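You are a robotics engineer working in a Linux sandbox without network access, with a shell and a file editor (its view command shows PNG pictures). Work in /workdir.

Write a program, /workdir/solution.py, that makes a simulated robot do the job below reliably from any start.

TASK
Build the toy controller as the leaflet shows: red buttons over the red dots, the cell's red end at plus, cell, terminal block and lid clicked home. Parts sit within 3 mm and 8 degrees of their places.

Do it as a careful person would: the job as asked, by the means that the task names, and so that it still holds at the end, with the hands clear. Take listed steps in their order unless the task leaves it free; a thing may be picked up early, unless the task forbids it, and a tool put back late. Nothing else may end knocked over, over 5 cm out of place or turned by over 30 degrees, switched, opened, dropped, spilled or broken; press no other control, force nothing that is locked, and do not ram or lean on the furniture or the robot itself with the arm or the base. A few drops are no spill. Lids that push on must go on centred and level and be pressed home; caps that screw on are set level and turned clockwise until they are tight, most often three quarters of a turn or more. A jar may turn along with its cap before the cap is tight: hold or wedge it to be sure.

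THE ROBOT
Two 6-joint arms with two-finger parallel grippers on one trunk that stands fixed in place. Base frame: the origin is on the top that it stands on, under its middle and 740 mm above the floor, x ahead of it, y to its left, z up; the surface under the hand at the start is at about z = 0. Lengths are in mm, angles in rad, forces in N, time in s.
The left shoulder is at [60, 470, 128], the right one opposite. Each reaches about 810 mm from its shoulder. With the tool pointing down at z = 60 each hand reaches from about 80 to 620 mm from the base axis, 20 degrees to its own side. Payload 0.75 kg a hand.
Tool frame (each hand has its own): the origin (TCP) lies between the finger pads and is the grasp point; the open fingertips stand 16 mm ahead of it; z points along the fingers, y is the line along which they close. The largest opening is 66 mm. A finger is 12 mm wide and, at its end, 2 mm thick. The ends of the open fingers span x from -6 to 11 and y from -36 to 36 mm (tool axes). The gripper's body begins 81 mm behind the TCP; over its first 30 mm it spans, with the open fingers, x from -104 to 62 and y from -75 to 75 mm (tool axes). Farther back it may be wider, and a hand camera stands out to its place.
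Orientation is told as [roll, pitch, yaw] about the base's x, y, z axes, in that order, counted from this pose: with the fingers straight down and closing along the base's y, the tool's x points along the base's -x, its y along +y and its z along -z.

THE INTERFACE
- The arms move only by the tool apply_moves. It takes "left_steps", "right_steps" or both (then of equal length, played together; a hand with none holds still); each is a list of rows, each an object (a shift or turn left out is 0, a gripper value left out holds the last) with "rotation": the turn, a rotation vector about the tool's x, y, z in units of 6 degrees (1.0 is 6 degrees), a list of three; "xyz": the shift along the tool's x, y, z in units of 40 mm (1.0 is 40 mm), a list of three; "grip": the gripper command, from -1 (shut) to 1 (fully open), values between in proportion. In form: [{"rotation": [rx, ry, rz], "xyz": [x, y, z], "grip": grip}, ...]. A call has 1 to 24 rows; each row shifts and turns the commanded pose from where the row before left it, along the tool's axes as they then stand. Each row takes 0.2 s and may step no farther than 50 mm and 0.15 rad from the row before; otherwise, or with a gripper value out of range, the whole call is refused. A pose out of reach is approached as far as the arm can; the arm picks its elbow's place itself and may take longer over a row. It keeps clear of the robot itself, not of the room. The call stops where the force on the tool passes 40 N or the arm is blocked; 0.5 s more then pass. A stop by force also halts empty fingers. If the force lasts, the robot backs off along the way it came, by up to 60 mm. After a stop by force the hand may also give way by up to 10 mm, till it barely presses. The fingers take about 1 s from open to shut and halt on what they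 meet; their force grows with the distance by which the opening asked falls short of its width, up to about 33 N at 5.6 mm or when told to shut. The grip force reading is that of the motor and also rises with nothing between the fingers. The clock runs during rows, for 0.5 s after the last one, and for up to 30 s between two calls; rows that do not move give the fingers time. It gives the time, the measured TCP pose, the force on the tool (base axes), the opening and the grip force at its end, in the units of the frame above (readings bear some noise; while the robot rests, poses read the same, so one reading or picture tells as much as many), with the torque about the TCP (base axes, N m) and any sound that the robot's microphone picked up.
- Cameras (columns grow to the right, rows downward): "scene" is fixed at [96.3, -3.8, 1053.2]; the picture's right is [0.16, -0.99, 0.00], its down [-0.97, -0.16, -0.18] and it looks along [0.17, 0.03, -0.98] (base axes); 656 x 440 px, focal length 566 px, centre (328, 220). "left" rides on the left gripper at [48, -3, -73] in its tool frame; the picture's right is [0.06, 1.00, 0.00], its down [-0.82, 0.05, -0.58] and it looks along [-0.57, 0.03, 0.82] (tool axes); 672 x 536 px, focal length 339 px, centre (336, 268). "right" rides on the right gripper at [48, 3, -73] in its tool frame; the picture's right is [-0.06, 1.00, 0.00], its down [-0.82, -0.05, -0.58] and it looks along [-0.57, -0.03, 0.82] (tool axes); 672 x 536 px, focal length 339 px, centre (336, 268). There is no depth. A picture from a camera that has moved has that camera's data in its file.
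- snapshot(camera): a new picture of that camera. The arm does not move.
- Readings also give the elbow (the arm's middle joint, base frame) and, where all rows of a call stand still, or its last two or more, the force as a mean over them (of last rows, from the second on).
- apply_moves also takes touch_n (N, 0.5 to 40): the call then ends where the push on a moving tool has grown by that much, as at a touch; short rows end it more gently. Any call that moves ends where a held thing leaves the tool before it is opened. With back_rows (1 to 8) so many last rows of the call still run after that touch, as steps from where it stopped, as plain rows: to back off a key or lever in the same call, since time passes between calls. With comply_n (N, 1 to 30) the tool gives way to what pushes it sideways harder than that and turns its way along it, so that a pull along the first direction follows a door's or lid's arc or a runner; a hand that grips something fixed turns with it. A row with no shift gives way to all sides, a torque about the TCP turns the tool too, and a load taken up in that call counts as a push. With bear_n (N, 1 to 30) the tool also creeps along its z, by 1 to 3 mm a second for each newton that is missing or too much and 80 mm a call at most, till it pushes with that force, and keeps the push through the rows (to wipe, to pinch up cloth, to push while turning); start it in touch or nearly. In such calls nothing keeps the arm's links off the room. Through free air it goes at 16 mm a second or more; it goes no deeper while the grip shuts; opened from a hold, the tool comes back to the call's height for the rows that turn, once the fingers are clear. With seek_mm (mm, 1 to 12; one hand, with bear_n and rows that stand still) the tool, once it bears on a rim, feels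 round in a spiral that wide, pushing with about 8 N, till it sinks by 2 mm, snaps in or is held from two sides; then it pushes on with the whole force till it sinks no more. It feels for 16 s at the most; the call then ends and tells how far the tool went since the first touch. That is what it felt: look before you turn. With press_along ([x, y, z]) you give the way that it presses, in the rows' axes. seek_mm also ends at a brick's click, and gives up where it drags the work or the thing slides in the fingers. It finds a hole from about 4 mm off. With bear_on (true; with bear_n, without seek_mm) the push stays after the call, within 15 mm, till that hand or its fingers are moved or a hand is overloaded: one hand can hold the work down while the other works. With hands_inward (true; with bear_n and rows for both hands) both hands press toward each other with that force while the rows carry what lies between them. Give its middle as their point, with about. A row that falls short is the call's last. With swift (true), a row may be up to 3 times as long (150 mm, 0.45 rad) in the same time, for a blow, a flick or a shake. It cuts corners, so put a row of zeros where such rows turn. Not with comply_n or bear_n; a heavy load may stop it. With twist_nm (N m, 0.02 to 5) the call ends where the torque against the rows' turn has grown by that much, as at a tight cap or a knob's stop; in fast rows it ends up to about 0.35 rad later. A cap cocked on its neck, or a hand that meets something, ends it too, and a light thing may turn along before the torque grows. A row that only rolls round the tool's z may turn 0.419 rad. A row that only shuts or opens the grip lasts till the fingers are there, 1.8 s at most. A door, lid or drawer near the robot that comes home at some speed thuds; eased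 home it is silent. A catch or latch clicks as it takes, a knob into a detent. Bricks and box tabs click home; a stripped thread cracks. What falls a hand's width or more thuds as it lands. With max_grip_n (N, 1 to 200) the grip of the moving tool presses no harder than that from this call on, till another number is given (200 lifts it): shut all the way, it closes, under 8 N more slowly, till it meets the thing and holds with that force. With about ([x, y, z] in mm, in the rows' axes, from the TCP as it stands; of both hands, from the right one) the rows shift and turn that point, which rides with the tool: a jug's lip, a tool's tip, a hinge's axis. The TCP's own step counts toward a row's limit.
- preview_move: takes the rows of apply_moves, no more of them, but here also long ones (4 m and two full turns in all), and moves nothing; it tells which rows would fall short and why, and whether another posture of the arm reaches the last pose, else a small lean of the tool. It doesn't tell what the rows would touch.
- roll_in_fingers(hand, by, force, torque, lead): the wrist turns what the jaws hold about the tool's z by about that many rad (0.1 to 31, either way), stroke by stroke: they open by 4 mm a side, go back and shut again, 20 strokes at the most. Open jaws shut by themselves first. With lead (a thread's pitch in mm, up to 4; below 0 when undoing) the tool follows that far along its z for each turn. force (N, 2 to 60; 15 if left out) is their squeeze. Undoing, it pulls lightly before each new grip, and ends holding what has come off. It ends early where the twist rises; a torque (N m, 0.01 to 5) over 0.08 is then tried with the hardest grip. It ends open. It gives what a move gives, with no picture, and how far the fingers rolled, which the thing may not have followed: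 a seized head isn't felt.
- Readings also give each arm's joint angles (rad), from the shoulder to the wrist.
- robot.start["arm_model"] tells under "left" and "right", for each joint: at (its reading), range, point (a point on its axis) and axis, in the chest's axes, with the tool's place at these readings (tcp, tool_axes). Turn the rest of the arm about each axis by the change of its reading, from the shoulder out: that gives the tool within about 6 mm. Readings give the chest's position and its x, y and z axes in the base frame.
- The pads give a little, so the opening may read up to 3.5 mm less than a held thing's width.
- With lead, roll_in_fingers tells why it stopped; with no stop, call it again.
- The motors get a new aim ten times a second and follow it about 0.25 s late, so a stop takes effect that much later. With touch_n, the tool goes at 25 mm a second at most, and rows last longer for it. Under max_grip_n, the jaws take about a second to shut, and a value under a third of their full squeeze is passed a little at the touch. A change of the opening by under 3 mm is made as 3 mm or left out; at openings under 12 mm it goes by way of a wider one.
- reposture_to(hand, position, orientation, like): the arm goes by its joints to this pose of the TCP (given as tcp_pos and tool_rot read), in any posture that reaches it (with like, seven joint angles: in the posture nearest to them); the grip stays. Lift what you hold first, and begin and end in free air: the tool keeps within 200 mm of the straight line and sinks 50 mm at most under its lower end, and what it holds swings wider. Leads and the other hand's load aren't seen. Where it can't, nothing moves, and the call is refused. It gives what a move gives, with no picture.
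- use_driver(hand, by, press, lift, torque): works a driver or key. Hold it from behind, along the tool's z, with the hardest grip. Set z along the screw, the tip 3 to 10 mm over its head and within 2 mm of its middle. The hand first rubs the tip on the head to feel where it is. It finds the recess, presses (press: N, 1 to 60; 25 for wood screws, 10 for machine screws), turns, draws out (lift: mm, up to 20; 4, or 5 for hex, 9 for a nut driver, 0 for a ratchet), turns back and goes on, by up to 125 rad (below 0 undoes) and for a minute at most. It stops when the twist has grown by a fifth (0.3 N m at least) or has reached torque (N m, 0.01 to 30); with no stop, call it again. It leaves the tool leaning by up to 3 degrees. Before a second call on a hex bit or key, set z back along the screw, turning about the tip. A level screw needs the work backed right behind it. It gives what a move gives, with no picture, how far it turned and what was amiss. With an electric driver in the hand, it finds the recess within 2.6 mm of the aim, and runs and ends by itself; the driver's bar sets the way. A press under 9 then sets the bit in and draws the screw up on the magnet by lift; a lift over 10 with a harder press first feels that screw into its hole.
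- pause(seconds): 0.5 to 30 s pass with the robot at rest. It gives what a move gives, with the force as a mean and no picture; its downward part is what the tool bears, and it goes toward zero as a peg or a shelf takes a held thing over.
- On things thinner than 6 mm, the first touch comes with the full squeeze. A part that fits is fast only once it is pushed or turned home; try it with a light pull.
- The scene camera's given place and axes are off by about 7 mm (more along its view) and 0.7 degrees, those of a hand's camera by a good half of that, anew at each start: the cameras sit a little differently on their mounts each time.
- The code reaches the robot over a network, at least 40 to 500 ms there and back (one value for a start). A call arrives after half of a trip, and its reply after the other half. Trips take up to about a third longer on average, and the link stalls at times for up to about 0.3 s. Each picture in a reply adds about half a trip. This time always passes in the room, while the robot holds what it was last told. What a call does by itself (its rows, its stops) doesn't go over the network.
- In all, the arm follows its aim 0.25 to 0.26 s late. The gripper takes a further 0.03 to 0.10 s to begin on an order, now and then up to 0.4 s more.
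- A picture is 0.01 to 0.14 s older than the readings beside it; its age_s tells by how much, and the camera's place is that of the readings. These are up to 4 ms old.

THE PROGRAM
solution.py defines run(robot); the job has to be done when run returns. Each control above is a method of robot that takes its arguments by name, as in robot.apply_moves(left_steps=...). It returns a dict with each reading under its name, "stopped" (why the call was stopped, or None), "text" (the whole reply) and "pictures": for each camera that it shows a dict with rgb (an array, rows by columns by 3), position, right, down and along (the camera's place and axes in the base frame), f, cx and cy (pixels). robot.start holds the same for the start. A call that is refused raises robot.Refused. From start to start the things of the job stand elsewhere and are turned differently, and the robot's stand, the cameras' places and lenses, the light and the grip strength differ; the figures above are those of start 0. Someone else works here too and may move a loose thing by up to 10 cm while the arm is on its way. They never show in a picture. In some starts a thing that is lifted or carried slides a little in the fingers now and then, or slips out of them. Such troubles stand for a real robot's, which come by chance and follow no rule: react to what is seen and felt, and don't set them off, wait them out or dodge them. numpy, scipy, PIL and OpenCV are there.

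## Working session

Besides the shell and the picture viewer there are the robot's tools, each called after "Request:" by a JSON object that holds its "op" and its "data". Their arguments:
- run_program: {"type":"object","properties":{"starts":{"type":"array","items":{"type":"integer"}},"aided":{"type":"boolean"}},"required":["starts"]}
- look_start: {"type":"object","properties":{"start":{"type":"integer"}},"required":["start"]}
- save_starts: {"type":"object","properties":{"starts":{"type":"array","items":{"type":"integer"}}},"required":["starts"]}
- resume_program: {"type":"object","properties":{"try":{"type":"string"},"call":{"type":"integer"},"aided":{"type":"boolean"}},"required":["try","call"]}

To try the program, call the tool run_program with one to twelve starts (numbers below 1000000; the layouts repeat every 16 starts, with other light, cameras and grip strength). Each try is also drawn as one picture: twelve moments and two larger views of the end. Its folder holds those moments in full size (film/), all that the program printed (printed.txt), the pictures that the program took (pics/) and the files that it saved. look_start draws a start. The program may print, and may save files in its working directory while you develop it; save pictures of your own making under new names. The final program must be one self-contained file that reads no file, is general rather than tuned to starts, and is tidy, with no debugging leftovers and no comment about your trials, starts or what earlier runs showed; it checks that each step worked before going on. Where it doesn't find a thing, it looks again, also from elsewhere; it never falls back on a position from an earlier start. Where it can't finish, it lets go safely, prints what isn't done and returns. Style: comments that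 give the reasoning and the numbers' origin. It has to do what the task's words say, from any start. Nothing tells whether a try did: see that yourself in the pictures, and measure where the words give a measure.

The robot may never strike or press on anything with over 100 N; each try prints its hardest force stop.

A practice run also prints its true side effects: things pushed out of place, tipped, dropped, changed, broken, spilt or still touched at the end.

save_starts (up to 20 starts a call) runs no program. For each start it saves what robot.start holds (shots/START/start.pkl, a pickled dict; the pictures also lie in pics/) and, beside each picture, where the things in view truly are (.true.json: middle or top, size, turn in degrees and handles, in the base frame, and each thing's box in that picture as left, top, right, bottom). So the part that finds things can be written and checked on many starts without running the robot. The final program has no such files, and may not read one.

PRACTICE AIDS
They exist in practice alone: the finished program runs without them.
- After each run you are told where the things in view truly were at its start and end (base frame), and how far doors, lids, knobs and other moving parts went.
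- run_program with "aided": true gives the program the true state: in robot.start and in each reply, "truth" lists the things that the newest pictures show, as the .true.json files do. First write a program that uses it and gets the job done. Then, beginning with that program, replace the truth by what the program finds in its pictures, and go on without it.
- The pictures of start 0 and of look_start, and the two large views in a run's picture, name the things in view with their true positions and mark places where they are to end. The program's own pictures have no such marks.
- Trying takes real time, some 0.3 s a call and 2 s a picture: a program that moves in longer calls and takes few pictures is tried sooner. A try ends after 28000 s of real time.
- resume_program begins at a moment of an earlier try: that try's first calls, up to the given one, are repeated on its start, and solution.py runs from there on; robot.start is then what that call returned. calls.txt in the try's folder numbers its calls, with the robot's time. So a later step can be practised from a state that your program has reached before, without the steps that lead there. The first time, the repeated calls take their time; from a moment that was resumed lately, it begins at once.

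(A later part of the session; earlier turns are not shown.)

Request:
{"op": "run_program", "data": {"starts": [30416,52002,85605,96806,108007,130409,175213,197615]}}

```text
start 30416: the program ran to its end; ended at 1259 s after 528 calls; force stops 0; side effects: none; picture: runs/034_start30416/film.png
truly, at the start (base frame, mm): large micro switch middle [303.0, 322.0, 20.0], turned 154.0 degrees; large micro switch middle [169.0, 199.0, 9.0], turned -59.0 degrees; large micro switch middle [208.0, 250.0, 20.0], turned -80.0 degrees; large micro switch middle [313.0, 376.0, 5.0], turned 166.0 degrees; large micro switch middle [355.0, 312.0, 20.0], turned 177.0 degrees; large micro switch middle [336.0, 147.0, 20.0], turned 100.0 degrees; large micro switch middle [463.0, 216.0, 20.0], turned -5.0 degrees; large micro switch middle [374.0, 269.0, 20.0], turned -96.0 degrees; wooden key pad middle [268.0, -150.0, 21.0], turned -90.0 degrees; wooden key pad middle [290.0, -192.0, 21.0], turned -69.0 degrees; wooden key pad middle [453.0, -174.0, 21.0], turned 14.0 degrees; wooden key pad middle [301.0, -320.0, 21.0], turned -118.0 degrees; wooden key pad middle [431.0, -204.0, 21.0], turned -166.0 degrees; wooden key pad middle [399.0, -307.0, 21.0], turned 167.0 degrees; wooden key pad middle [362.0, -153.0, 21.0], turned -145.0 degrees; wooden key pad middle [375.0, -242.0, 21.0], turned 147.0 degrees
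truly, at the end (base frame, mm): large micro switch middle [282.0, -20.0, 23.0], turned 90.0 degrees; large micro switch middle [282.0, -66.0, 23.0], turned -90.0 degrees; large micro switch middle [260.0, -44.0, 23.0], turned -180.0 degrees; large micro switch middle [305.0, -43.0, 23.0], turned 0.0 degrees; large micro switch middle [282.0, 50.0, 23.0], turned -90.0 degrees; large micro switch middle [282.0, 96.0, 23.0], turned 90.0 degrees; large micro switch middle [259.0, 72.0, 23.0], turned -180.0 degrees; large micro switch middle [305.0, 73.0, 23.0], turned 0.0 degrees; wooden key pad middle [283.0, 43.0, 43.0], turned -179.0 degrees; wooden key pad middle [313.0, -43.0, 43.0], turned 90.0 degrees; wooden key pad middle [253.0, -44.0, 43.0], turned 90.0 degrees; wooden key pad middle [283.0, -14.0, 43.0], turned 0.0 degrees; wooden key pad middle [282.0, 103.0, 43.0], turned -180.0 degrees; wooden key pad middle [312.0, 73.0, 43.0], turned 90.0 degrees; wooden key pad middle [283.0, -73.0, 43.0], turned -180.0 degrees; wooden key pad middle [252.0, 72.0, 43.0], turned 90.0 degrees
The controller is built.

start 52002: the program ran to its end; ended at 1040 s after 521 calls; force stops 0; side effects: none; picture: runs/034_start52002/film.png
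truly, at the start (base frame, mm): large micro switch middle [313.0, 282.0, 20.0], turned 101.0 degrees; large micro switch middle [204.0, 166.0, 20.0], turned -46.0 degrees; large micro switch middle [210.0, 113.0, 20.0], turned 120.0 degrees; large micro switch middle [178.0, 236.0, 9.0], turned 143.0 degrees; large micro switch middle [280.0, 187.0, 20.0], turned 56.0 degrees; large micro switch middle [480.0, 105.0, 20.0], turned 166.0 degrees; large micro switch middle [346.0, 187.0, 20.0], turned -49.0 degrees; large micro switch middle [418.0, 143.0, 20.0], turned -163.0 degrees; wooden key pad middle [296.0, -260.0, 21.0], turned 152.0 degrees; wooden key pad middle [308.0, -210.0, 21.0], turned -60.0 degrees; wooden key pad middle [363.0, -220.0, 21.0], turned 166.0 degrees; wooden key pad middle [394.0, -341.0, 21.0], turned 69.0 degrees; wooden key pad middle [321.0, -326.0, 21.0], turned -151.0 degrees; wooden key pad middle [251.0, -359.0, 21.0], turned 101.0 degrees; wooden key pad middle [448.0, -219.0, 21.0], turned -163.0 degrees; wooden key pad middle [422.0, -279.0, 21.0], turned 6.0 degrees
truly, at the end (base frame, mm): large micro switch middle [306.0, 22.0, 23.0], turned 0.0 degrees; large micro switch middle [283.0, -71.0, 23.0], turned 90.0 degrees; large micro switch middle [283.0, -116.0, 23.0], turned -90.0 degrees; large micro switch middle [283.0, 46.0, 23.0], turned 90.0 degrees; large micro switch middle [306.0, -93.0, 23.0], turned 0.0 degrees; large micro switch middle [283.0, 0.0, 23.0], turned -90.0 degrees; wooden key pad middle [312.0, -94.0, 43.0], turned -90.0 degrees; wooden key pad middle [283.0, 53.0, 43.0], turned 180.0 degrees; wooden key pad middle [254.0, 23.0, 43.0], turned 90.0 degrees; wooden key pad middle [313.0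, 22.0, 43.0], turned -90.0 degrees; wooden key pad middle [283.0, -63.0, 43.0], turned 180.0 degrees; wooden key pad middle [252.0, -93.0, 43.0], turned 90.0 degrees; wooden key pad middle [282.0, -123.0, 43.0], turned 180.0 degrees; wooden key pad middle [283.0, -7.0, 43.0], turned 0.0 degrees; rechargeable cell middle [259.0, -35.0, 21.0], turned -90.0 degrees; terminal block middle [307.0, -35.0, 22.0], turned 90.0 degrees
The controller is built.

start 85605: the program ran to its end; ended at 1225 s after 535 calls; force stops 0; side effects: none; picture: runs/034_start85605/film.png
truly, at the start (base frame, mm): large micro switch middle [282.0, 235.0, 20.0], turned 31.0 degrees; large micro switch middle [209.0, 203.0, 20.0], turned -22.0 degrees; large micro switch middle [188.0, 135.0, 9.0], turned -90.0 degrees; large micro switch middle [193.0, 316.0, 9.0], turned -117.0 degrees; large micro switch middle [429.0, 149.0, 20.0], turned 158.0 degrees; large micro switch middle [349.0, 224.0, 20.0], turned -164.0 degrees; large micro switch middle [429.0, 192.0, 20.0], turned -39.0 degrees; large micro switch middle [330.0, 96.0, 20.0], turned 81.0 degrees; wooden key pad middle [279.0, -272.0, 21.0], turned 137.0 degrees; wooden key pad middle [424.0, -194.0, 21.0], turned 62.0 degrees; wooden key pad middle [472.0, -198.0, 21.0], turned -93.0 degrees; wooden key pad middle [288.0, -373.0, 21.0], turned 104.0 degrees; wooden key pad middle [410.0, -353.0, 21.0], turned -103.0 degrees; wooden key pad middle [311.0, -319.0, 21.0], turned 0.0 degrees; wooden key pad middle [476.0, -257.0, 21.0], turned 27.0 degrees; wooden key pad middle [396.0, -261.0, 21.0], turned -109.0 degrees
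truly, at the end (base frame, mm): large micro switch middle [260.0, 23.0, 23.0], turned -180.0 degrees; large micro switch middle [283.0, -116.0, 23.0], turned -90.0 degrees; large micro switch middle [307.0, -93.0, 23.0], turned 0.0 degrees; large micro switch middle [261.0, -93.0, 23.0], turned 180.0 degrees; large micro switch middle [284.0, -70.0, 23.0], turned 90.0 degrees; large micro switch middle [284.0, 46.0, 23.0], turned 90.0 degrees; large micro switch middle [283.0, 0.0, 23.0], turned -90.0 degrees; large micro switch middle [306.0, 23.0, 23.0], turned 0.0 degrees; wooden key pad middle [283.0, -63.0, 43.0], turned -180.0 degrees; wooden key pad middle [284.0, 53.0, 43.0], turned -180.0 degrees; wooden key pad middle [314.0, 23.0, 43.0], turned -90.0 degrees; wooden key pad middle [254.0, -93.0, 43.0], turned 90.0 degrees; wooden key pad middle [253.0, 23.0, 43.0], turned 90.0 degrees; wooden key pad middle [314.0, -93.0, 43.0], turned 90.0 degrees; wooden key pad middle [283.0, -123.0, 43.0], turned -180.0 degrees; wooden key pad middle [283.0, -7.0, 43.0], turned 0.0 degrees
The controller is built.

start 96806: the program ran to its end; ended at 1068 s after 561 calls; force stops 0; side effects: none; picture: runs/034_start96806/film.png
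truly, at the start (base frame, mm): large micro switch middle [300.0, 336.0, 20.0], turned 169.0 degrees; large micro switch middle [257.0, 210.0, 20.0], turned 48.0 degrees; large micro switch middle [192.0, 280.0, 15.0], turned -37.0 degrees; large micro switch middle [204.0, 382.0, 9.0], turned 140.0 degrees; large micro switch middle [323.0, 176.0, 20.0], turned 79.0 degrees; large micro switch middle [358.0, 146.0, 20.0], turned -2.0 degrees; large micro switch middle [402.0, 285.0, 20.0], turned 176.0 degrees; large micro switch middle [411.0, 224.0, 20.0], turned -53.0 degrees; wooden key pad middle [263.0, -338.0, 7.0], turned 108.0 degrees; wooden key pad middle [445.0, -254.0, 21.0], turned 65.0 degrees; wooden key pad middle [473.0, -136.0, 21.0], turned 83.0 degrees; wooden key pad middle [384.0, -172.0, 21.0], turned -98.0 degrees; wooden key pad middle [365.0, -339.0, 7.0], turned -171.0 degrees; wooden key pad middle [388.0, -349.0, 7.0], turned -171.0 degrees; wooden key pad middle [335.0, -217.0, 21.0], turned 52.0 degrees; wooden key pad middle [279.0, -213.0, 21.0], turned -28.0 degrees
truly, at the end (base frame, mm): large micro switch middle [283.0, -20.0, 23.0], turned 90.0 degrees; large micro switch middle [261.0, -43.0, 23.0], turned -180.0 degrees; large micro switch middle [307.0, -43.0, 23.0], turned 0.0 degrees; large micro switch middle [284.0, -66.0, 23.0], turned -90.0 degrees; large micro switch middle [260.0, 73.0, 23.0], turned 179.0 degrees; large micro switch middle [284.0, 50.0, 23.0], turned -90.0 degrees; large micro switch middle [283.0, 96.0, 23.0], turned 90.0 degrees; large micro switch middle [306.0, 73.0, 23.0], turned -1.0 degrees; wooden key pad middle [253.0, -42.0, 43.0], turned 89.0 degrees; wooden key pad middle [284.0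, 43.0, 43.0], turned 179.0 degrees; wooden key pad middle [314.0, 73.0, 43.0], turned 89.0 degrees; wooden key pad middle [284.0, 104.0, 43.0], turned 0.0 degrees; wooden key pad middle [283.0, -13.0, 43.0], turned 0.0 degrees; wooden key pad middle [313.0, -43.0, 43.0], turned -92.0 degrees; wooden key pad middle [283.0, -73.0, 43.0], turned 0.0 degrees; wooden key pad middle [254.0, 74.0, 43.0], turned -90.0 degrees
The controller is built.

start 108007: the program ran to its end; ended at 1159 s after 571 calls; force stops 0; side effects: none; picture: runs/034_start108007/film.png
truly, at the start (base frame, mm): large micro switch middle [218.0, 286.0, 20.0], turned -109.0 degrees; large micro switch middle [160.0, 158.0, 9.0], turned -162.0 degrees; large micro switch middle [234.0, 234.0, 20.0], turned -130.0 degrees; large micro switch middle [235.0, 342.0, 9.0], turned -141.0 degrees; large micro switch middle [497.0, 258.0, 20.0], turned 152.0 degrees; large micro switch middle [326.0, 179.0, 20.0], turned 138.0 degrees; large micro switch middle [410.0, 167.0, 20.0], turned -179.0 degrees; large micro switch middle [387.0, 215.0, 20.0], turned 66.0 degrees; wooden key pad middle [409.0, -205.0, 21.0], turned 93.0 degrees; wooden key pad middle [459.0, -241.0, 21.0], turned -40.0 degrees; wooden key pad middle [289.0, -239.0, 21.0], turned -136.0 degrees; wooden key pad middle [247.0, -396.0, 7.0], turned -152.0 degrees; wooden key pad middle [317.0, -343.0, 21.0], turned -125.0 degrees; wooden key pad middle [492.0, -193.0, 21.0], turned -132.0 degrees; wooden key pad middle [379.0, -256.0, 21.0], turned 1.0 degrees; wooden key pad middle [431.0, -324.0, 21.0], turned 168.0 degrees
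truly, at the end (base frame, mm): large micro switch middle [284.0, -70.0, 23.0], turned 90.0 degrees; large micro switch middle [284.0, -116.0, 23.0], turned -90.0 degrees; large micro switch middle [284.0, -1.0, 23.0], turned -89.0 degrees; large micro switch middle [261.0, -94.0, 23.0], turned -180.0 degrees; large micro switch middle [306.0, -93.0, 23.0], turned 0.0 degrees; large micro switch middle [261.0, 22.0, 23.0], turned -180.0 degrees; large micro switch middle [307.0, 22.0, 23.0], turned 0.0 degrees; large micro switch middle [284.0, 46.0, 23.0], turned 90.0 degrees; wooden key pad middle [283.0, -124.0, 43.0], turned 180.0 degrees; wooden key pad middle [283.0, -64.0, 43.0], turned 0.0 degrees; wooden key pad middle [313.0, -94.0, 43.0], turned 91.0 degrees; wooden key pad middle [254.0, -93.0, 43.0], turned 90.0 degrees; wooden key pad middle [314.0, 22.0, 43.0], turned -90.0 degrees; wooden key pad middle [284.0, -8.0, 43.0], turned 180.0 degrees; rechargeable cell middle [260.0, -35.0, 21.0], turned -90.0 degrees; terminal block middle [308.0, -35.0, 22.0], turned -90.0 degrees
The controller is built.

start 130409: the program ran to its end; ended at 1125 s after 596 calls; force stops 0; side effects: none; picture: runs/034_start130409/film.png
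truly, at the start (base frame, mm): large micro switch middle [209.0, 276.0, 20.0], turned 117.0 degrees; large micro switch middle [162.0, 219.0, 9.0], turned 19.0 degrees; large micro switch middle [216.0, 219.0, 20.0], turned -41.0 degrees; large micro switch middle [250.0, 334.0, 9.0], turned -88.0 degrees; large micro switch middle [485.0, 93.0, 20.0], turned 17.0 degrees; large micro switch middle [363.0, 110.0, 20.0], turned -7.0 degrees; large micro switch middle [491.0, 257.0, 20.0], turned 136.0 degrees; large micro switch middle [381.0, 250.0, 20.0], turned -36.0 degrees; wooden key pad middle [437.0, -195.0, 21.0], turned 130.0 degrees; wooden key pad middle [476.0, -240.0, 21.0], turned -68.0 degrees; wooden key pad middle [439.0, -296.0, 21.0], turned 111.0 degrees; wooden key pad middle [259.0, -306.0, 21.0], turned -2.0 degrees; wooden key pad middle [388.0, -339.0, 21.0], turned 146.0 degrees; wooden key pad middle [299.0, -250.0, 21.0], turned 52.0 degrees; wooden key pad middle [300.0, -314.0, 21.0], turned -72.0 degrees; wooden key pad middle [389.0, -271.0, 21.0], turned -146.0 degrees
truly, at the end (base frame, mm): large micro switch middle [283.0, -116.0, 23.0], turned -90.0 degrees; large micro switch middle [283.0, 0.0, 23.0], turned -89.0 degrees; large micro switch middle [260.0, -92.0, 23.0], turned 180.0 degrees; large micro switch middle [307.0, -93.0, 23.0], turned 0.0 degrees; large micro switch middle [284.0, 46.0, 23.0], turned 90.0 degrees; large micro switch middle [306.0, 23.0, 23.0], turned 0.0 degrees; large micro switch middle [261.0, 23.0, 23.0], turned -180.0 degrees; wooden key pad middle [253.0, 23.0, 43.0], turned -90.0 degrees; wooden key pad middle [284.0, -122.0, 43.0], turned 0.0 degrees; wooden key pad middle [283.0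, -7.0, 43.0], turned -180.0 degrees; wooden key pad middle [284.0, -63.0, 43.0], turned 180.0 degrees; wooden key pad middle [313.0, 24.0, 43.0], turned 90.0 degrees; wooden key pad middle [314.0, -92.0, 43.0], turned 90.0 degrees; wooden key pad middle [253.0, -93.0, 43.0], turned -90.0 degrees; wooden key pad middle [283.0, 54.0, 43.0], turned -180.0 degrees; rechargeable cell middle [259.0, -35.0, 21.0], turned -90.0 degrees
The controller is built.

start 175213: the program ran to its end; ended at 1436 s after 604 calls; force stops 0; side effects: none; picture: runs/034_start175213/film.png
truly, at the start (base frame, mm): large micro switch middle [239.0, 299.0, 20.0], turned -121.0 degrees; large micro switch middle [231.0, 146.0, 20.0], turned 168.0 degrees; large micro switch middle [182.0, 127.0, 9.0], turned -94.0 degrees; large micro switch middle [290.0, 284.0, 20.0], turned -44.0 degrees; large micro switch middle [289.0, 144.0, 20.0], turned -23.0 degrees; large micro switch middle [482.0, 147.0, 20.0], turned 152.0 degrees; large micro switch middle [413.0, 120.0, 20.0], turned -41.0 degrees; large micro switch middle [500.0, 227.0, 20.0], turned -69.0 degrees; wooden key pad middle [374.0, -226.0, 21.0], turned -101.0 degrees; wooden key pad middle [349.0, -415.0, 10.0], turned 41.0 degrees; wooden key pad middle [322.0, -261.0, 21.0], turned -92.0 degrees; wooden key pad middle [464.0, -277.0, 21.0], turned -142.0 degrees; wooden key pad middle [409.0, -247.0, 21.0], turned 154.0 degrees; wooden key pad middle [427.0, -200.0, 21.0], turned 12.0 degrees; wooden key pad middle [479.0, -210.0, 21.0], turned -34.0 degrees; rechargeable cell middle [328.0, 202.0, 18.0], turned 77.0 degrees
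truly, at the end (base frame, mm): large micro switch middle [284.0, 0.0, 23.0], turned -89.0 degrees; large micro switch middle [284.0, 46.0, 23.0], turned 91.0 degrees; large micro switch middle [284.0, -70.0, 23.0], turned 90.0 degrees; large micro switch middle [307.0, 23.0, 23.0], turned 0.0 degrees; large micro switch middle [261.0, 23.0, 23.0], turned -180.0 degrees; large micro switch middle [307.0, -93.0, 23.0], turned 0.0 degrees; large micro switch middle [261.0, -93.0, 23.0], turned -180.0 degrees; large micro switch middle [284.0, -116.0, 23.0], turned -90.0 degrees; wooden key pad middle [284.0, -7.0, 43.0], turned 0.0 degrees; wooden key pad middle [284.0, -63.0, 43.0], turned 0.0 degrees; wooden key pad middle [253.0, -93.0, 43.0], turned -90.0 degrees; wooden key pad middle [284.0, 53.0, 43.0], turned 0.0 degrees; wooden key pad middle [254.0, 23.0, 43.0], turned 90.0 degrees; wooden key pad middle [314.0, 23.0, 43.0], turned 90.0 degrees; wooden key pad middle [284.0, -123.0, 43.0], turned -179.0 degrees; wooden key pad middle [314.0, -93.0, 43.0], turned 90.0 degrees
Trying again, since the fingers don't hold the cell as they should.
The controller is built.

start 197615: the program ran to its end; ended at 1380 s after 609 calls; force stops 0; side effects: none; picture: runs/034_start197615/film.png
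truly, at the start (base frame, mm): large micro switch middle [207.0, 261.0, 20.0], turned 148.0 degrees; large micro switch middle [164.0, 133.0, 9.0], turned -27.0 degrees; large micro switch middle [217.0, 119.0, 20.0], turned -71.0 degrees; large micro switch middle [161.0, 298.0, 9.0], turned -1.0 degrees; large micro switch middle [409.0, 198.0, 20.0], turned 37.0 degrees; large micro switch middle [486.0, 154.0, 20.0], turned 122.0 degrees; large micro switch middle [488.0, 105.0, 20.0], turned -128.0 degrees; large micro switch middle [520.0, -65.0, 9.0], turned 88.0 degrees; wooden key pad middle [451.0, -286.0, 21.0], turned -170.0 degrees; wooden key pad middle [386.0, -209.0, 21.0], turned 87.0 degrees; wooden key pad middle [324.0, -321.0, 21.0], turned -78.0 degrees; wooden key pad middle [451.0, -229.0, 21.0], turned 23.0 degrees; wooden key pad middle [366.0, -265.0, 21.0], turned -92.0 degrees; wooden key pad middle [252.0, -372.0, 21.0], turned -127.0 degrees; wooden key pad middle [299.0, -278.0, 21.0], turned 85.0 degrees; wooden key pad middle [406.0, -300.0, 21.0], turned 1.0 degrees
truly, at the end (base frame, mm): large micro switch middle [284.0, 1.0, 23.0], turned -90.0 degrees; large micro switch middle [307.0, 24.0, 23.0], turned 0.0 degrees; large micro switch middle [261.0, 24.0, 23.0], turned -180.0 degrees; large micro switch middle [307.0, -92.0, 23.0], turned 0.0 degrees; large micro switch middle [284.0, 47.0, 23.0], turned 90.0 degrees; large micro switch middle [284.0, -115.0, 23.0], turned -90.0 degrees; large micro switch middle [261.0, -92.0, 23.0], turned -180.0 degrees; wooden key pad middle [284.0, 54.0, 43.0], turned 0.0 degrees; wooden key pad middle [283.0, -6.0, 43.0], turned -180.0 degrees; wooden key pad middle [284.0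, -62.0, 43.0], turned 180.0 degrees; wooden key pad middle [283.0, -122.0, 43.0], turned 0.0 degrees; wooden key pad middle [254.0, 24.0, 43.0], turned 90.0 degrees; wooden key pad middle [253.0, -92.0, 43.0], turned -90.0 degrees; wooden key pad middle [314.0, -93.0, 43.0], turned 90.0 degrees; wooden key pad middle [314.0, 24.0, 43.0], turned -90.0 degrees; rechargeable cell middle [260.0, -34.0, 21.0], turned -90.0 degrees
Trying again, since the fingers don't hold the switch as they should.
The controller is built.
```

```bash
cd /workdir && cat last.py && python3 last.py 034 30416 52002 85605 96806 && cp /tmp/m.png /tmp/m1.png && python3 last.py 034 108007 130409 175213 197615 && cp /tmp/m.png /tmp/m2.png; ls runs/034_start30416 runs/034_start30416/film
```

```text
# last.py runprefix starts... : one late inspection picture per start
import sys,cv2,numpy as np,glob
ims=[]
for s in sys.argv[2:]:
    fs=sorted(glob.glob('runs/%s_start%s/pics/*.png'%(sys.argv[1],s)),key=lambda f:int(f.split('/')[-1].split('_')[0]))
    for f in (fs[-3],fs[-1]):
        im=cv2.imread(f)[0:330,86:586];im=np.clip(im*(240/np.percentile(im,99)),0,255).astype(np.uint8)
        im=cv2.resize(im,(400,264),interpolation=cv2.INTER_AREA);cv2.putText(im,s,(3,16),0,.55,(0,255,255),2);ims.append(im)
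while len(ims)%4: ims.append(0*ims[0])
cv2.imwrite('/tmp/m.png',np.vstack([np.hstack(ims[i:i+4]) for i in range(0,len(ims),4)]))
runs/034_start30416:
calls.txt
film
film.png
pics
printed.txt
solution.py

runs/034_start30416/film:
00_0s.png
01_37s.png
02_82s.png
03_144s.png
04_210s.png
05_297s.png
06_414s.png
07_570s.png
08_750s.png
09_930s.png
10_1088s.png
11_1259s.png
```

View /workdir/runs/034_start30416/film.png

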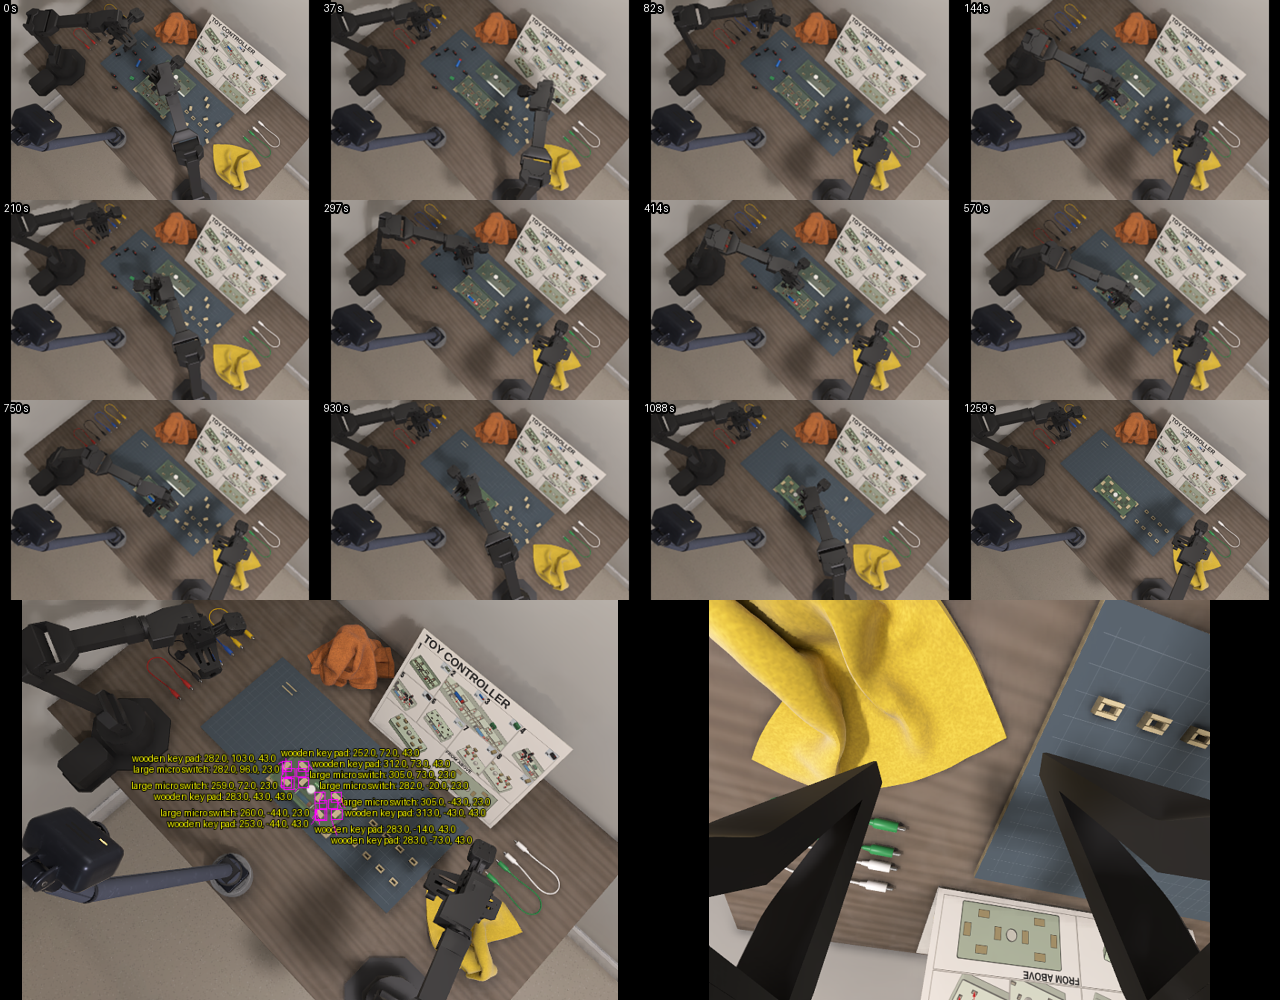

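View /tmp/m1.png

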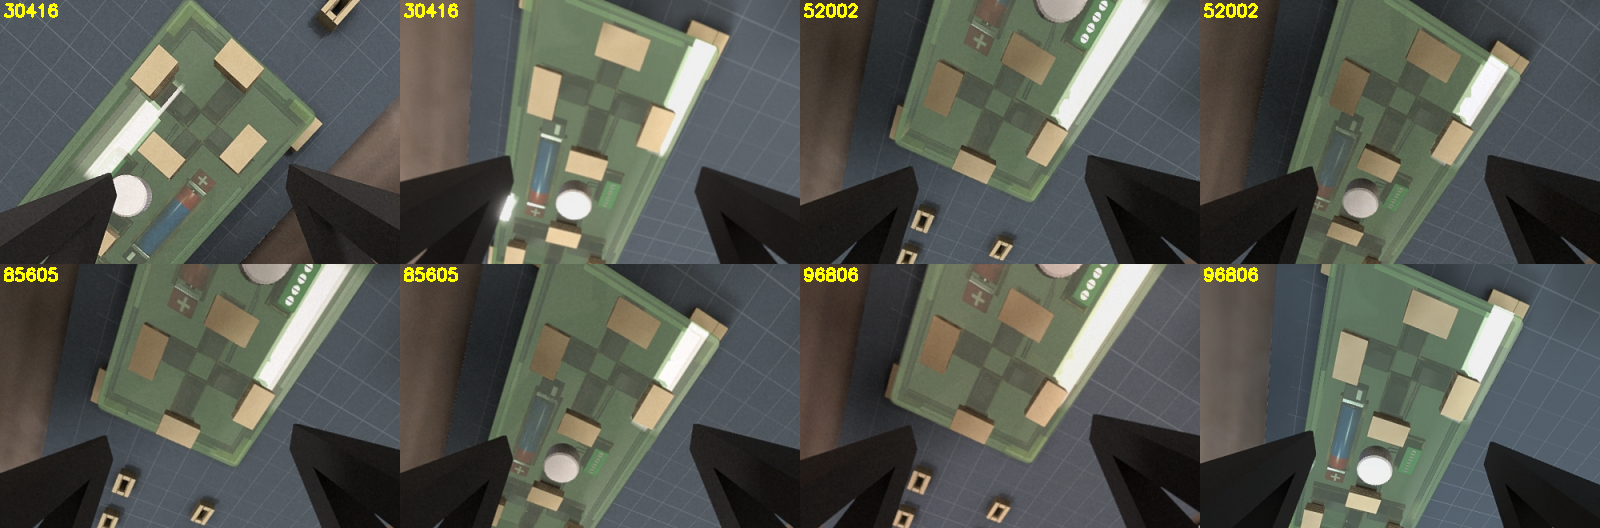

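View /tmp/m2.png

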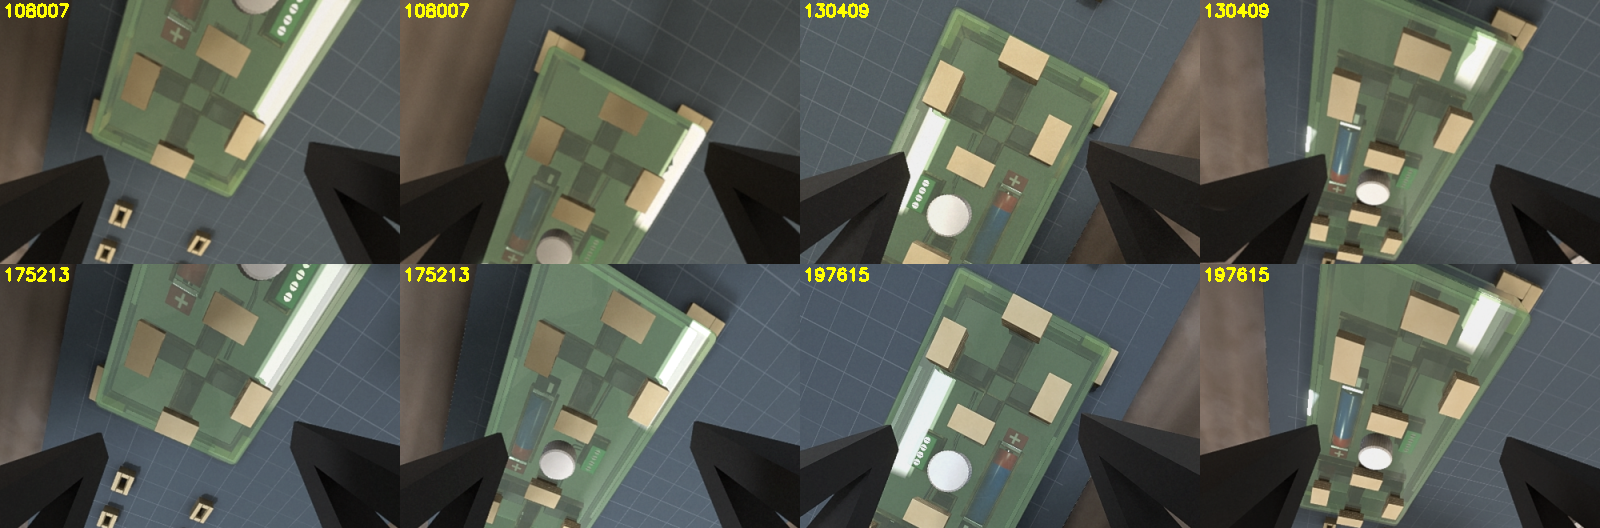

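```bash
cd /workdir; head -30 runs/034_start175213/calls.txt; grep -n -i "terminal" solution.py | head -60
```

```text
1 2.0 s reposture_to
2 4.3 s reposture_to
3 7.5 s apply_moves
4 8.2 s snapshot
5 11.2 s apply_moves
6 11.8 s snapshot
7 15.7 s apply_moves
8 16.3 s snapshot
9 20.4 s apply_moves
10 20.9 s snapshot
11 23.9 s apply_moves
12 24.5 s snapshot
13 28.4 s apply_moves
14 28.9 s snapshot
15 33.2 s apply_moves
16 33.6 s snapshot
17 36.5 s apply_moves
18 37.0 s snapshot
19 39.6 s apply_moves
20 40.1 s snapshot
21 43.9 s apply_moves
22 44.4 s snapshot
23 49.2 s apply_moves
24 52.7 s apply_moves
25 53.3 s snapshot
26 56.6 s apply_moves
27 57.2 s snapshot
28 60.2 s apply_moves
29 60.7 s snapshot
30 66.0 s apply_moves
1:"""Builds the toy controller: cell, terminal block, eight switches, lid, eight key pads.
267:def terminal_faces():
811:TERMINAL = Kind("terminal block", terminal_faces(), {"green": 1, "steel": 1.5}, ON_ANY_FACE)
818:REVERSIBLE = (TERMINAL, PAD, LID)        # these are the same when turned end for end
860:        # Only its screws tell which way up the terminal block lies, so its top or foot must be seen from near by.
861:        if self.kind is TERMINAL and not (abs(lines @ top) / norm(lines) ** 2 > 0.5 / 210).any():
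1100:        for kind in (LID, CELL, TERMINAL, SWITCH, PAD):
1144:        for kind in (CELL, TERMINAL, SWITCH, PAD):
1178:        left = (view.evidence[kind][..., :1 + (kind is not TERMINAL)] > NEUTRAL).any(-1)
1511:          TERMINAL: Grasps([(ACROSS, 10.8, 11, 7.5, 180), (LENGTHWISE, 21.8, 5.5, 7.5, 180),
1520:PUT_DOWN = {SWITCH: zip(ON_ANY_FACE, (0, 0, 0, 1, 1)), TERMINAL: zip(ON_ANY_FACE, (0, 0, 0, 1, 1, 0)),
1623:         [Place("terminal block", TERMINAL, pose([0, 24, FLOOR + 7.4]), 5.0, clicks=True)],
```

```bash
cd /workdir && for d in runs/033_* runs/034_*; do echo $d $(grep -c -i -E "click|snap" $d/calls.txt) $(grep -c -i -E "pop|thud|crack" $d/calls.txt); cat $d/printed.txt; done; ls shots | head -30; ls start0/pics
```

```text
runs/033_start119208 180 0
Trying again, since the cell has left the fingers.
The controller is built.
runs/033_start141610 203 0
The controller is built.
runs/033_start152811 208 0
The controller is built.
runs/033_start164012 244 0
The controller is built.
runs/033_start186414 214 0
The controller is built.
runs/033_start41217 205 0
The controller is built.
runs/033_start63523 227 0
Trying again, since the fingers don't hold the switch as they should.
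The controller is built.
runs/033_start74404 205 0
The controller is built.
runs/034_start108007 192 0
The controller is built.
runs/034_start130409 206 0
The controller is built.
runs/034_start175213 198 0
Trying again, since the fingers don't hold the cell as they should.
The controller is built.
runs/034_start197615 205 0
Trying again, since the fingers don't hold the switch as they should.
The controller is built.
runs/034_start30416 185 0
The controller is built.
runs/034_start52002 178 0
The controller is built.
runs/034_start85605 182 0
The controller is built.
runs/034_start96806 188 0
The controller is built.
0
1
10
11
12
13
14
15
2
3
4
5
6
7
8
9
000_left.json
000_left.png
000_right.json
000_right.png
000_scene.json
000_scene.png
```

```bash
cd /workdir && cat pm.py; grep -n "don't hold" -B22 -A6 solution.py | head -90; ls runs/034_start175213/pics | grep png | tr '\n' ' ' | head -c 2500
```

```text
# pm.py run cols width crop(x0,y0,x1,y1) names...
import sys,cv2,numpy as np,glob
run,cols,w=sys.argv[1],int(sys.argv[2]),int(sys.argv[3]);c=eval(sys.argv[4]);ims=[]
for n in sys.argv[5:]:
    f=glob.glob('runs/%s/pics/%03d_*.png'%(run,int(n)))[0];im=cv2.imread(f)[c[1]:c[3],c[0]:c[2]]
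    im=np.clip(im*(240/np.percentile(im,99)),0,255).astype(np.uint8)
    im=cv2.resize(im,(w,w*im.shape[0]//im.shape[1]),interpolation=cv2.INTER_AREA if w<im.shape[1] else cv2.INTER_CUBIC);cv2.putText(im,n,(3,16),0,.55,(0,255,255),2);ims.append(im)
while len(ims)%cols: ims.append(0*ims[0])
cv2.imwrite('/tmp/m.png',np.vstack([np.hstack(ims[i:i+cols]) for i in range(0,len(ims),cols)]))
1856-        """Comes down on the part, grips it, checks the hold by the opening and by eye, and lifts it."""
1857-        arm, part = plan.arm, plan.part
1858-        # The fingers come in along the faces that they are to hold.
1859-        way_in = UP - tool[:3, 1] * tool[2, 1]
1860-        over = shifted(tool, 12 * way_in)
1861-        descent = Descent(arm, over, way_in)
1862-        for k in range(4):
1863-            self.move(arm, descent.next_try(over), None if k else plan.width + 2 * plan.gap, free=False)
1864-            miss = (arm.tool @ FINGERTIPS - over @ FINGERTIPS)[:3, 3]
1865-            if norm(miss * [1, 1, 0.5]) < 1.0 + 0.15 * k:
1866-                break
1867-        self.lower(arm, tool, 3.1)
1868-        miss = (arm.tool @ FINGERTIPS - tool @ FINGERTIPS)[:3, 3]
1869-        if 1.2 < miss[2] < 4 or miss[2] < -3:
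1870-            self.lower(arm, raised(arm.tool, -miss[2]), 1)
1871-        elif miss[2] >= 4:
1872-            raise Trouble(f"the fingers don't get down beside the {part.kind.name}")
1873-        arm.grip(0)
1874-        # The pads give, so the opening may read 3.5 mm less than the part's width.
1875-        where = self.see_grasped(plan, tool) if plan.width - 4.5 < arm.opening < plan.width + 2 else None
1876-        if where is None:
1877-            arm.grip(max(arm.opening, plan.width) + 2 * plan.gap)
1878:            raise Trouble(f"the fingers don't hold the {part.kind.name} as they should")
1879-        self.scene.parts.remove(part)
1880-        arm.held = Hold(plan, inverse(arm.tool) @ where)
1881-        self.slide(arm, shifted(arm.tool, 24 * way_in), 8)
1882-
1883-    def see_grasped(self, plan, tool):
1884-        """The pose of a part that has just been gripped, or None if it doesn't look as it should.
000_left.png 000_right.png 000_scene.png 005_right.png 007_right.png 010_right.png 012_right.png 015_right.png 018_right.png 020_right.png 023_right.png 026_right.png 028_right.png 032_left.png 035_left.png 037_left.png 040_left.png 042_left.png 045_left.png 048_left.png 050_left.png 053_left.png 056_left.png 058_left.png 069_left.png 072_left.png 074_left.png 080_left.png 084_left.png 087_left.png 091_left.png 102_right.png 105_right.png 107_right.png 115_right.png 118_right.png 122_left.png 125_left.png 130_left.png 134_left.png 139_left.png 142_left.png 146_left.png 150_left.png 154_left.png 159_left.png 161_left.png 164_left.png 169_left.png 173_left.png 175_left.png 177_left.png 179_left.png 181_left.png 192_right.png 195_right.png 198_left.png 203_left.png 207_left.png 209_left.png 211_left.png 214_left.png 216_left.png 221_left.png 227_left.png 230_left.png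 232_left.png 234_left.png 236_left.png 238_left.png 243_left.png 250_left.png 254_left.png 256_left.png 258_left.png 260_left.png 264_left.png 271_left.png 274_left.png 276_left.png 278_left.png 280_left.png 285_left.png 287_left.png 289_left.png 296_left.png 300_left.png 302_left.png 304_left.png 306_left.png 309_left.png 314_left.png 320_left.png 323_left.png 325_left.png 328_left.png 330_left.png 332_left.png 334_left.png 336_left.png 340_left.png 346_left.png 350_left.png 355_left.png 358_left.png 362_right.png 368_right.png 371_right.png 373_right.png 375_right.png 377_right.png 383_left.png 388_left.png 391_left.png 396_left.png 399_left.png 403_right.png 408_right.png 411_right.png 413_right.png 415_right.png 419_right.png 421_right.png 424_right.png 426_right.png 428_right.png 433_right.png 436_right.png 438_right.png 440_right.png 442_right.png 451_right.png 453_right.png 455_right.png 459_right.png 463_right.png 465_right.png 467_right.png 470_right.png 472_right.png 474_right.png 478_right.png 482_right.png 485_right.png 487_right.png 489_right.png 491_right.png 496_right.png 500_right.png 503_right.png 505_right.png 507_right.png 509_right.png 513_right.png 517_right.png 521_right.png 524_right.png 526_right.png 528_right.png 532_right.png 534_right.png 537_right.png 542_right.png 546_right.png 548_right.png 550_right.png 555_right.png 559_right.png 562_right.png 564_right.png 566_right.png 568_right.png 570_right.png 574_right.png 581_right.png 585_right.png 587_right.png 589_right.png 591_right.png 593_right.png 598_right.png 603_right.png 606_right.png 611_right.png 613_right.png 6
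```

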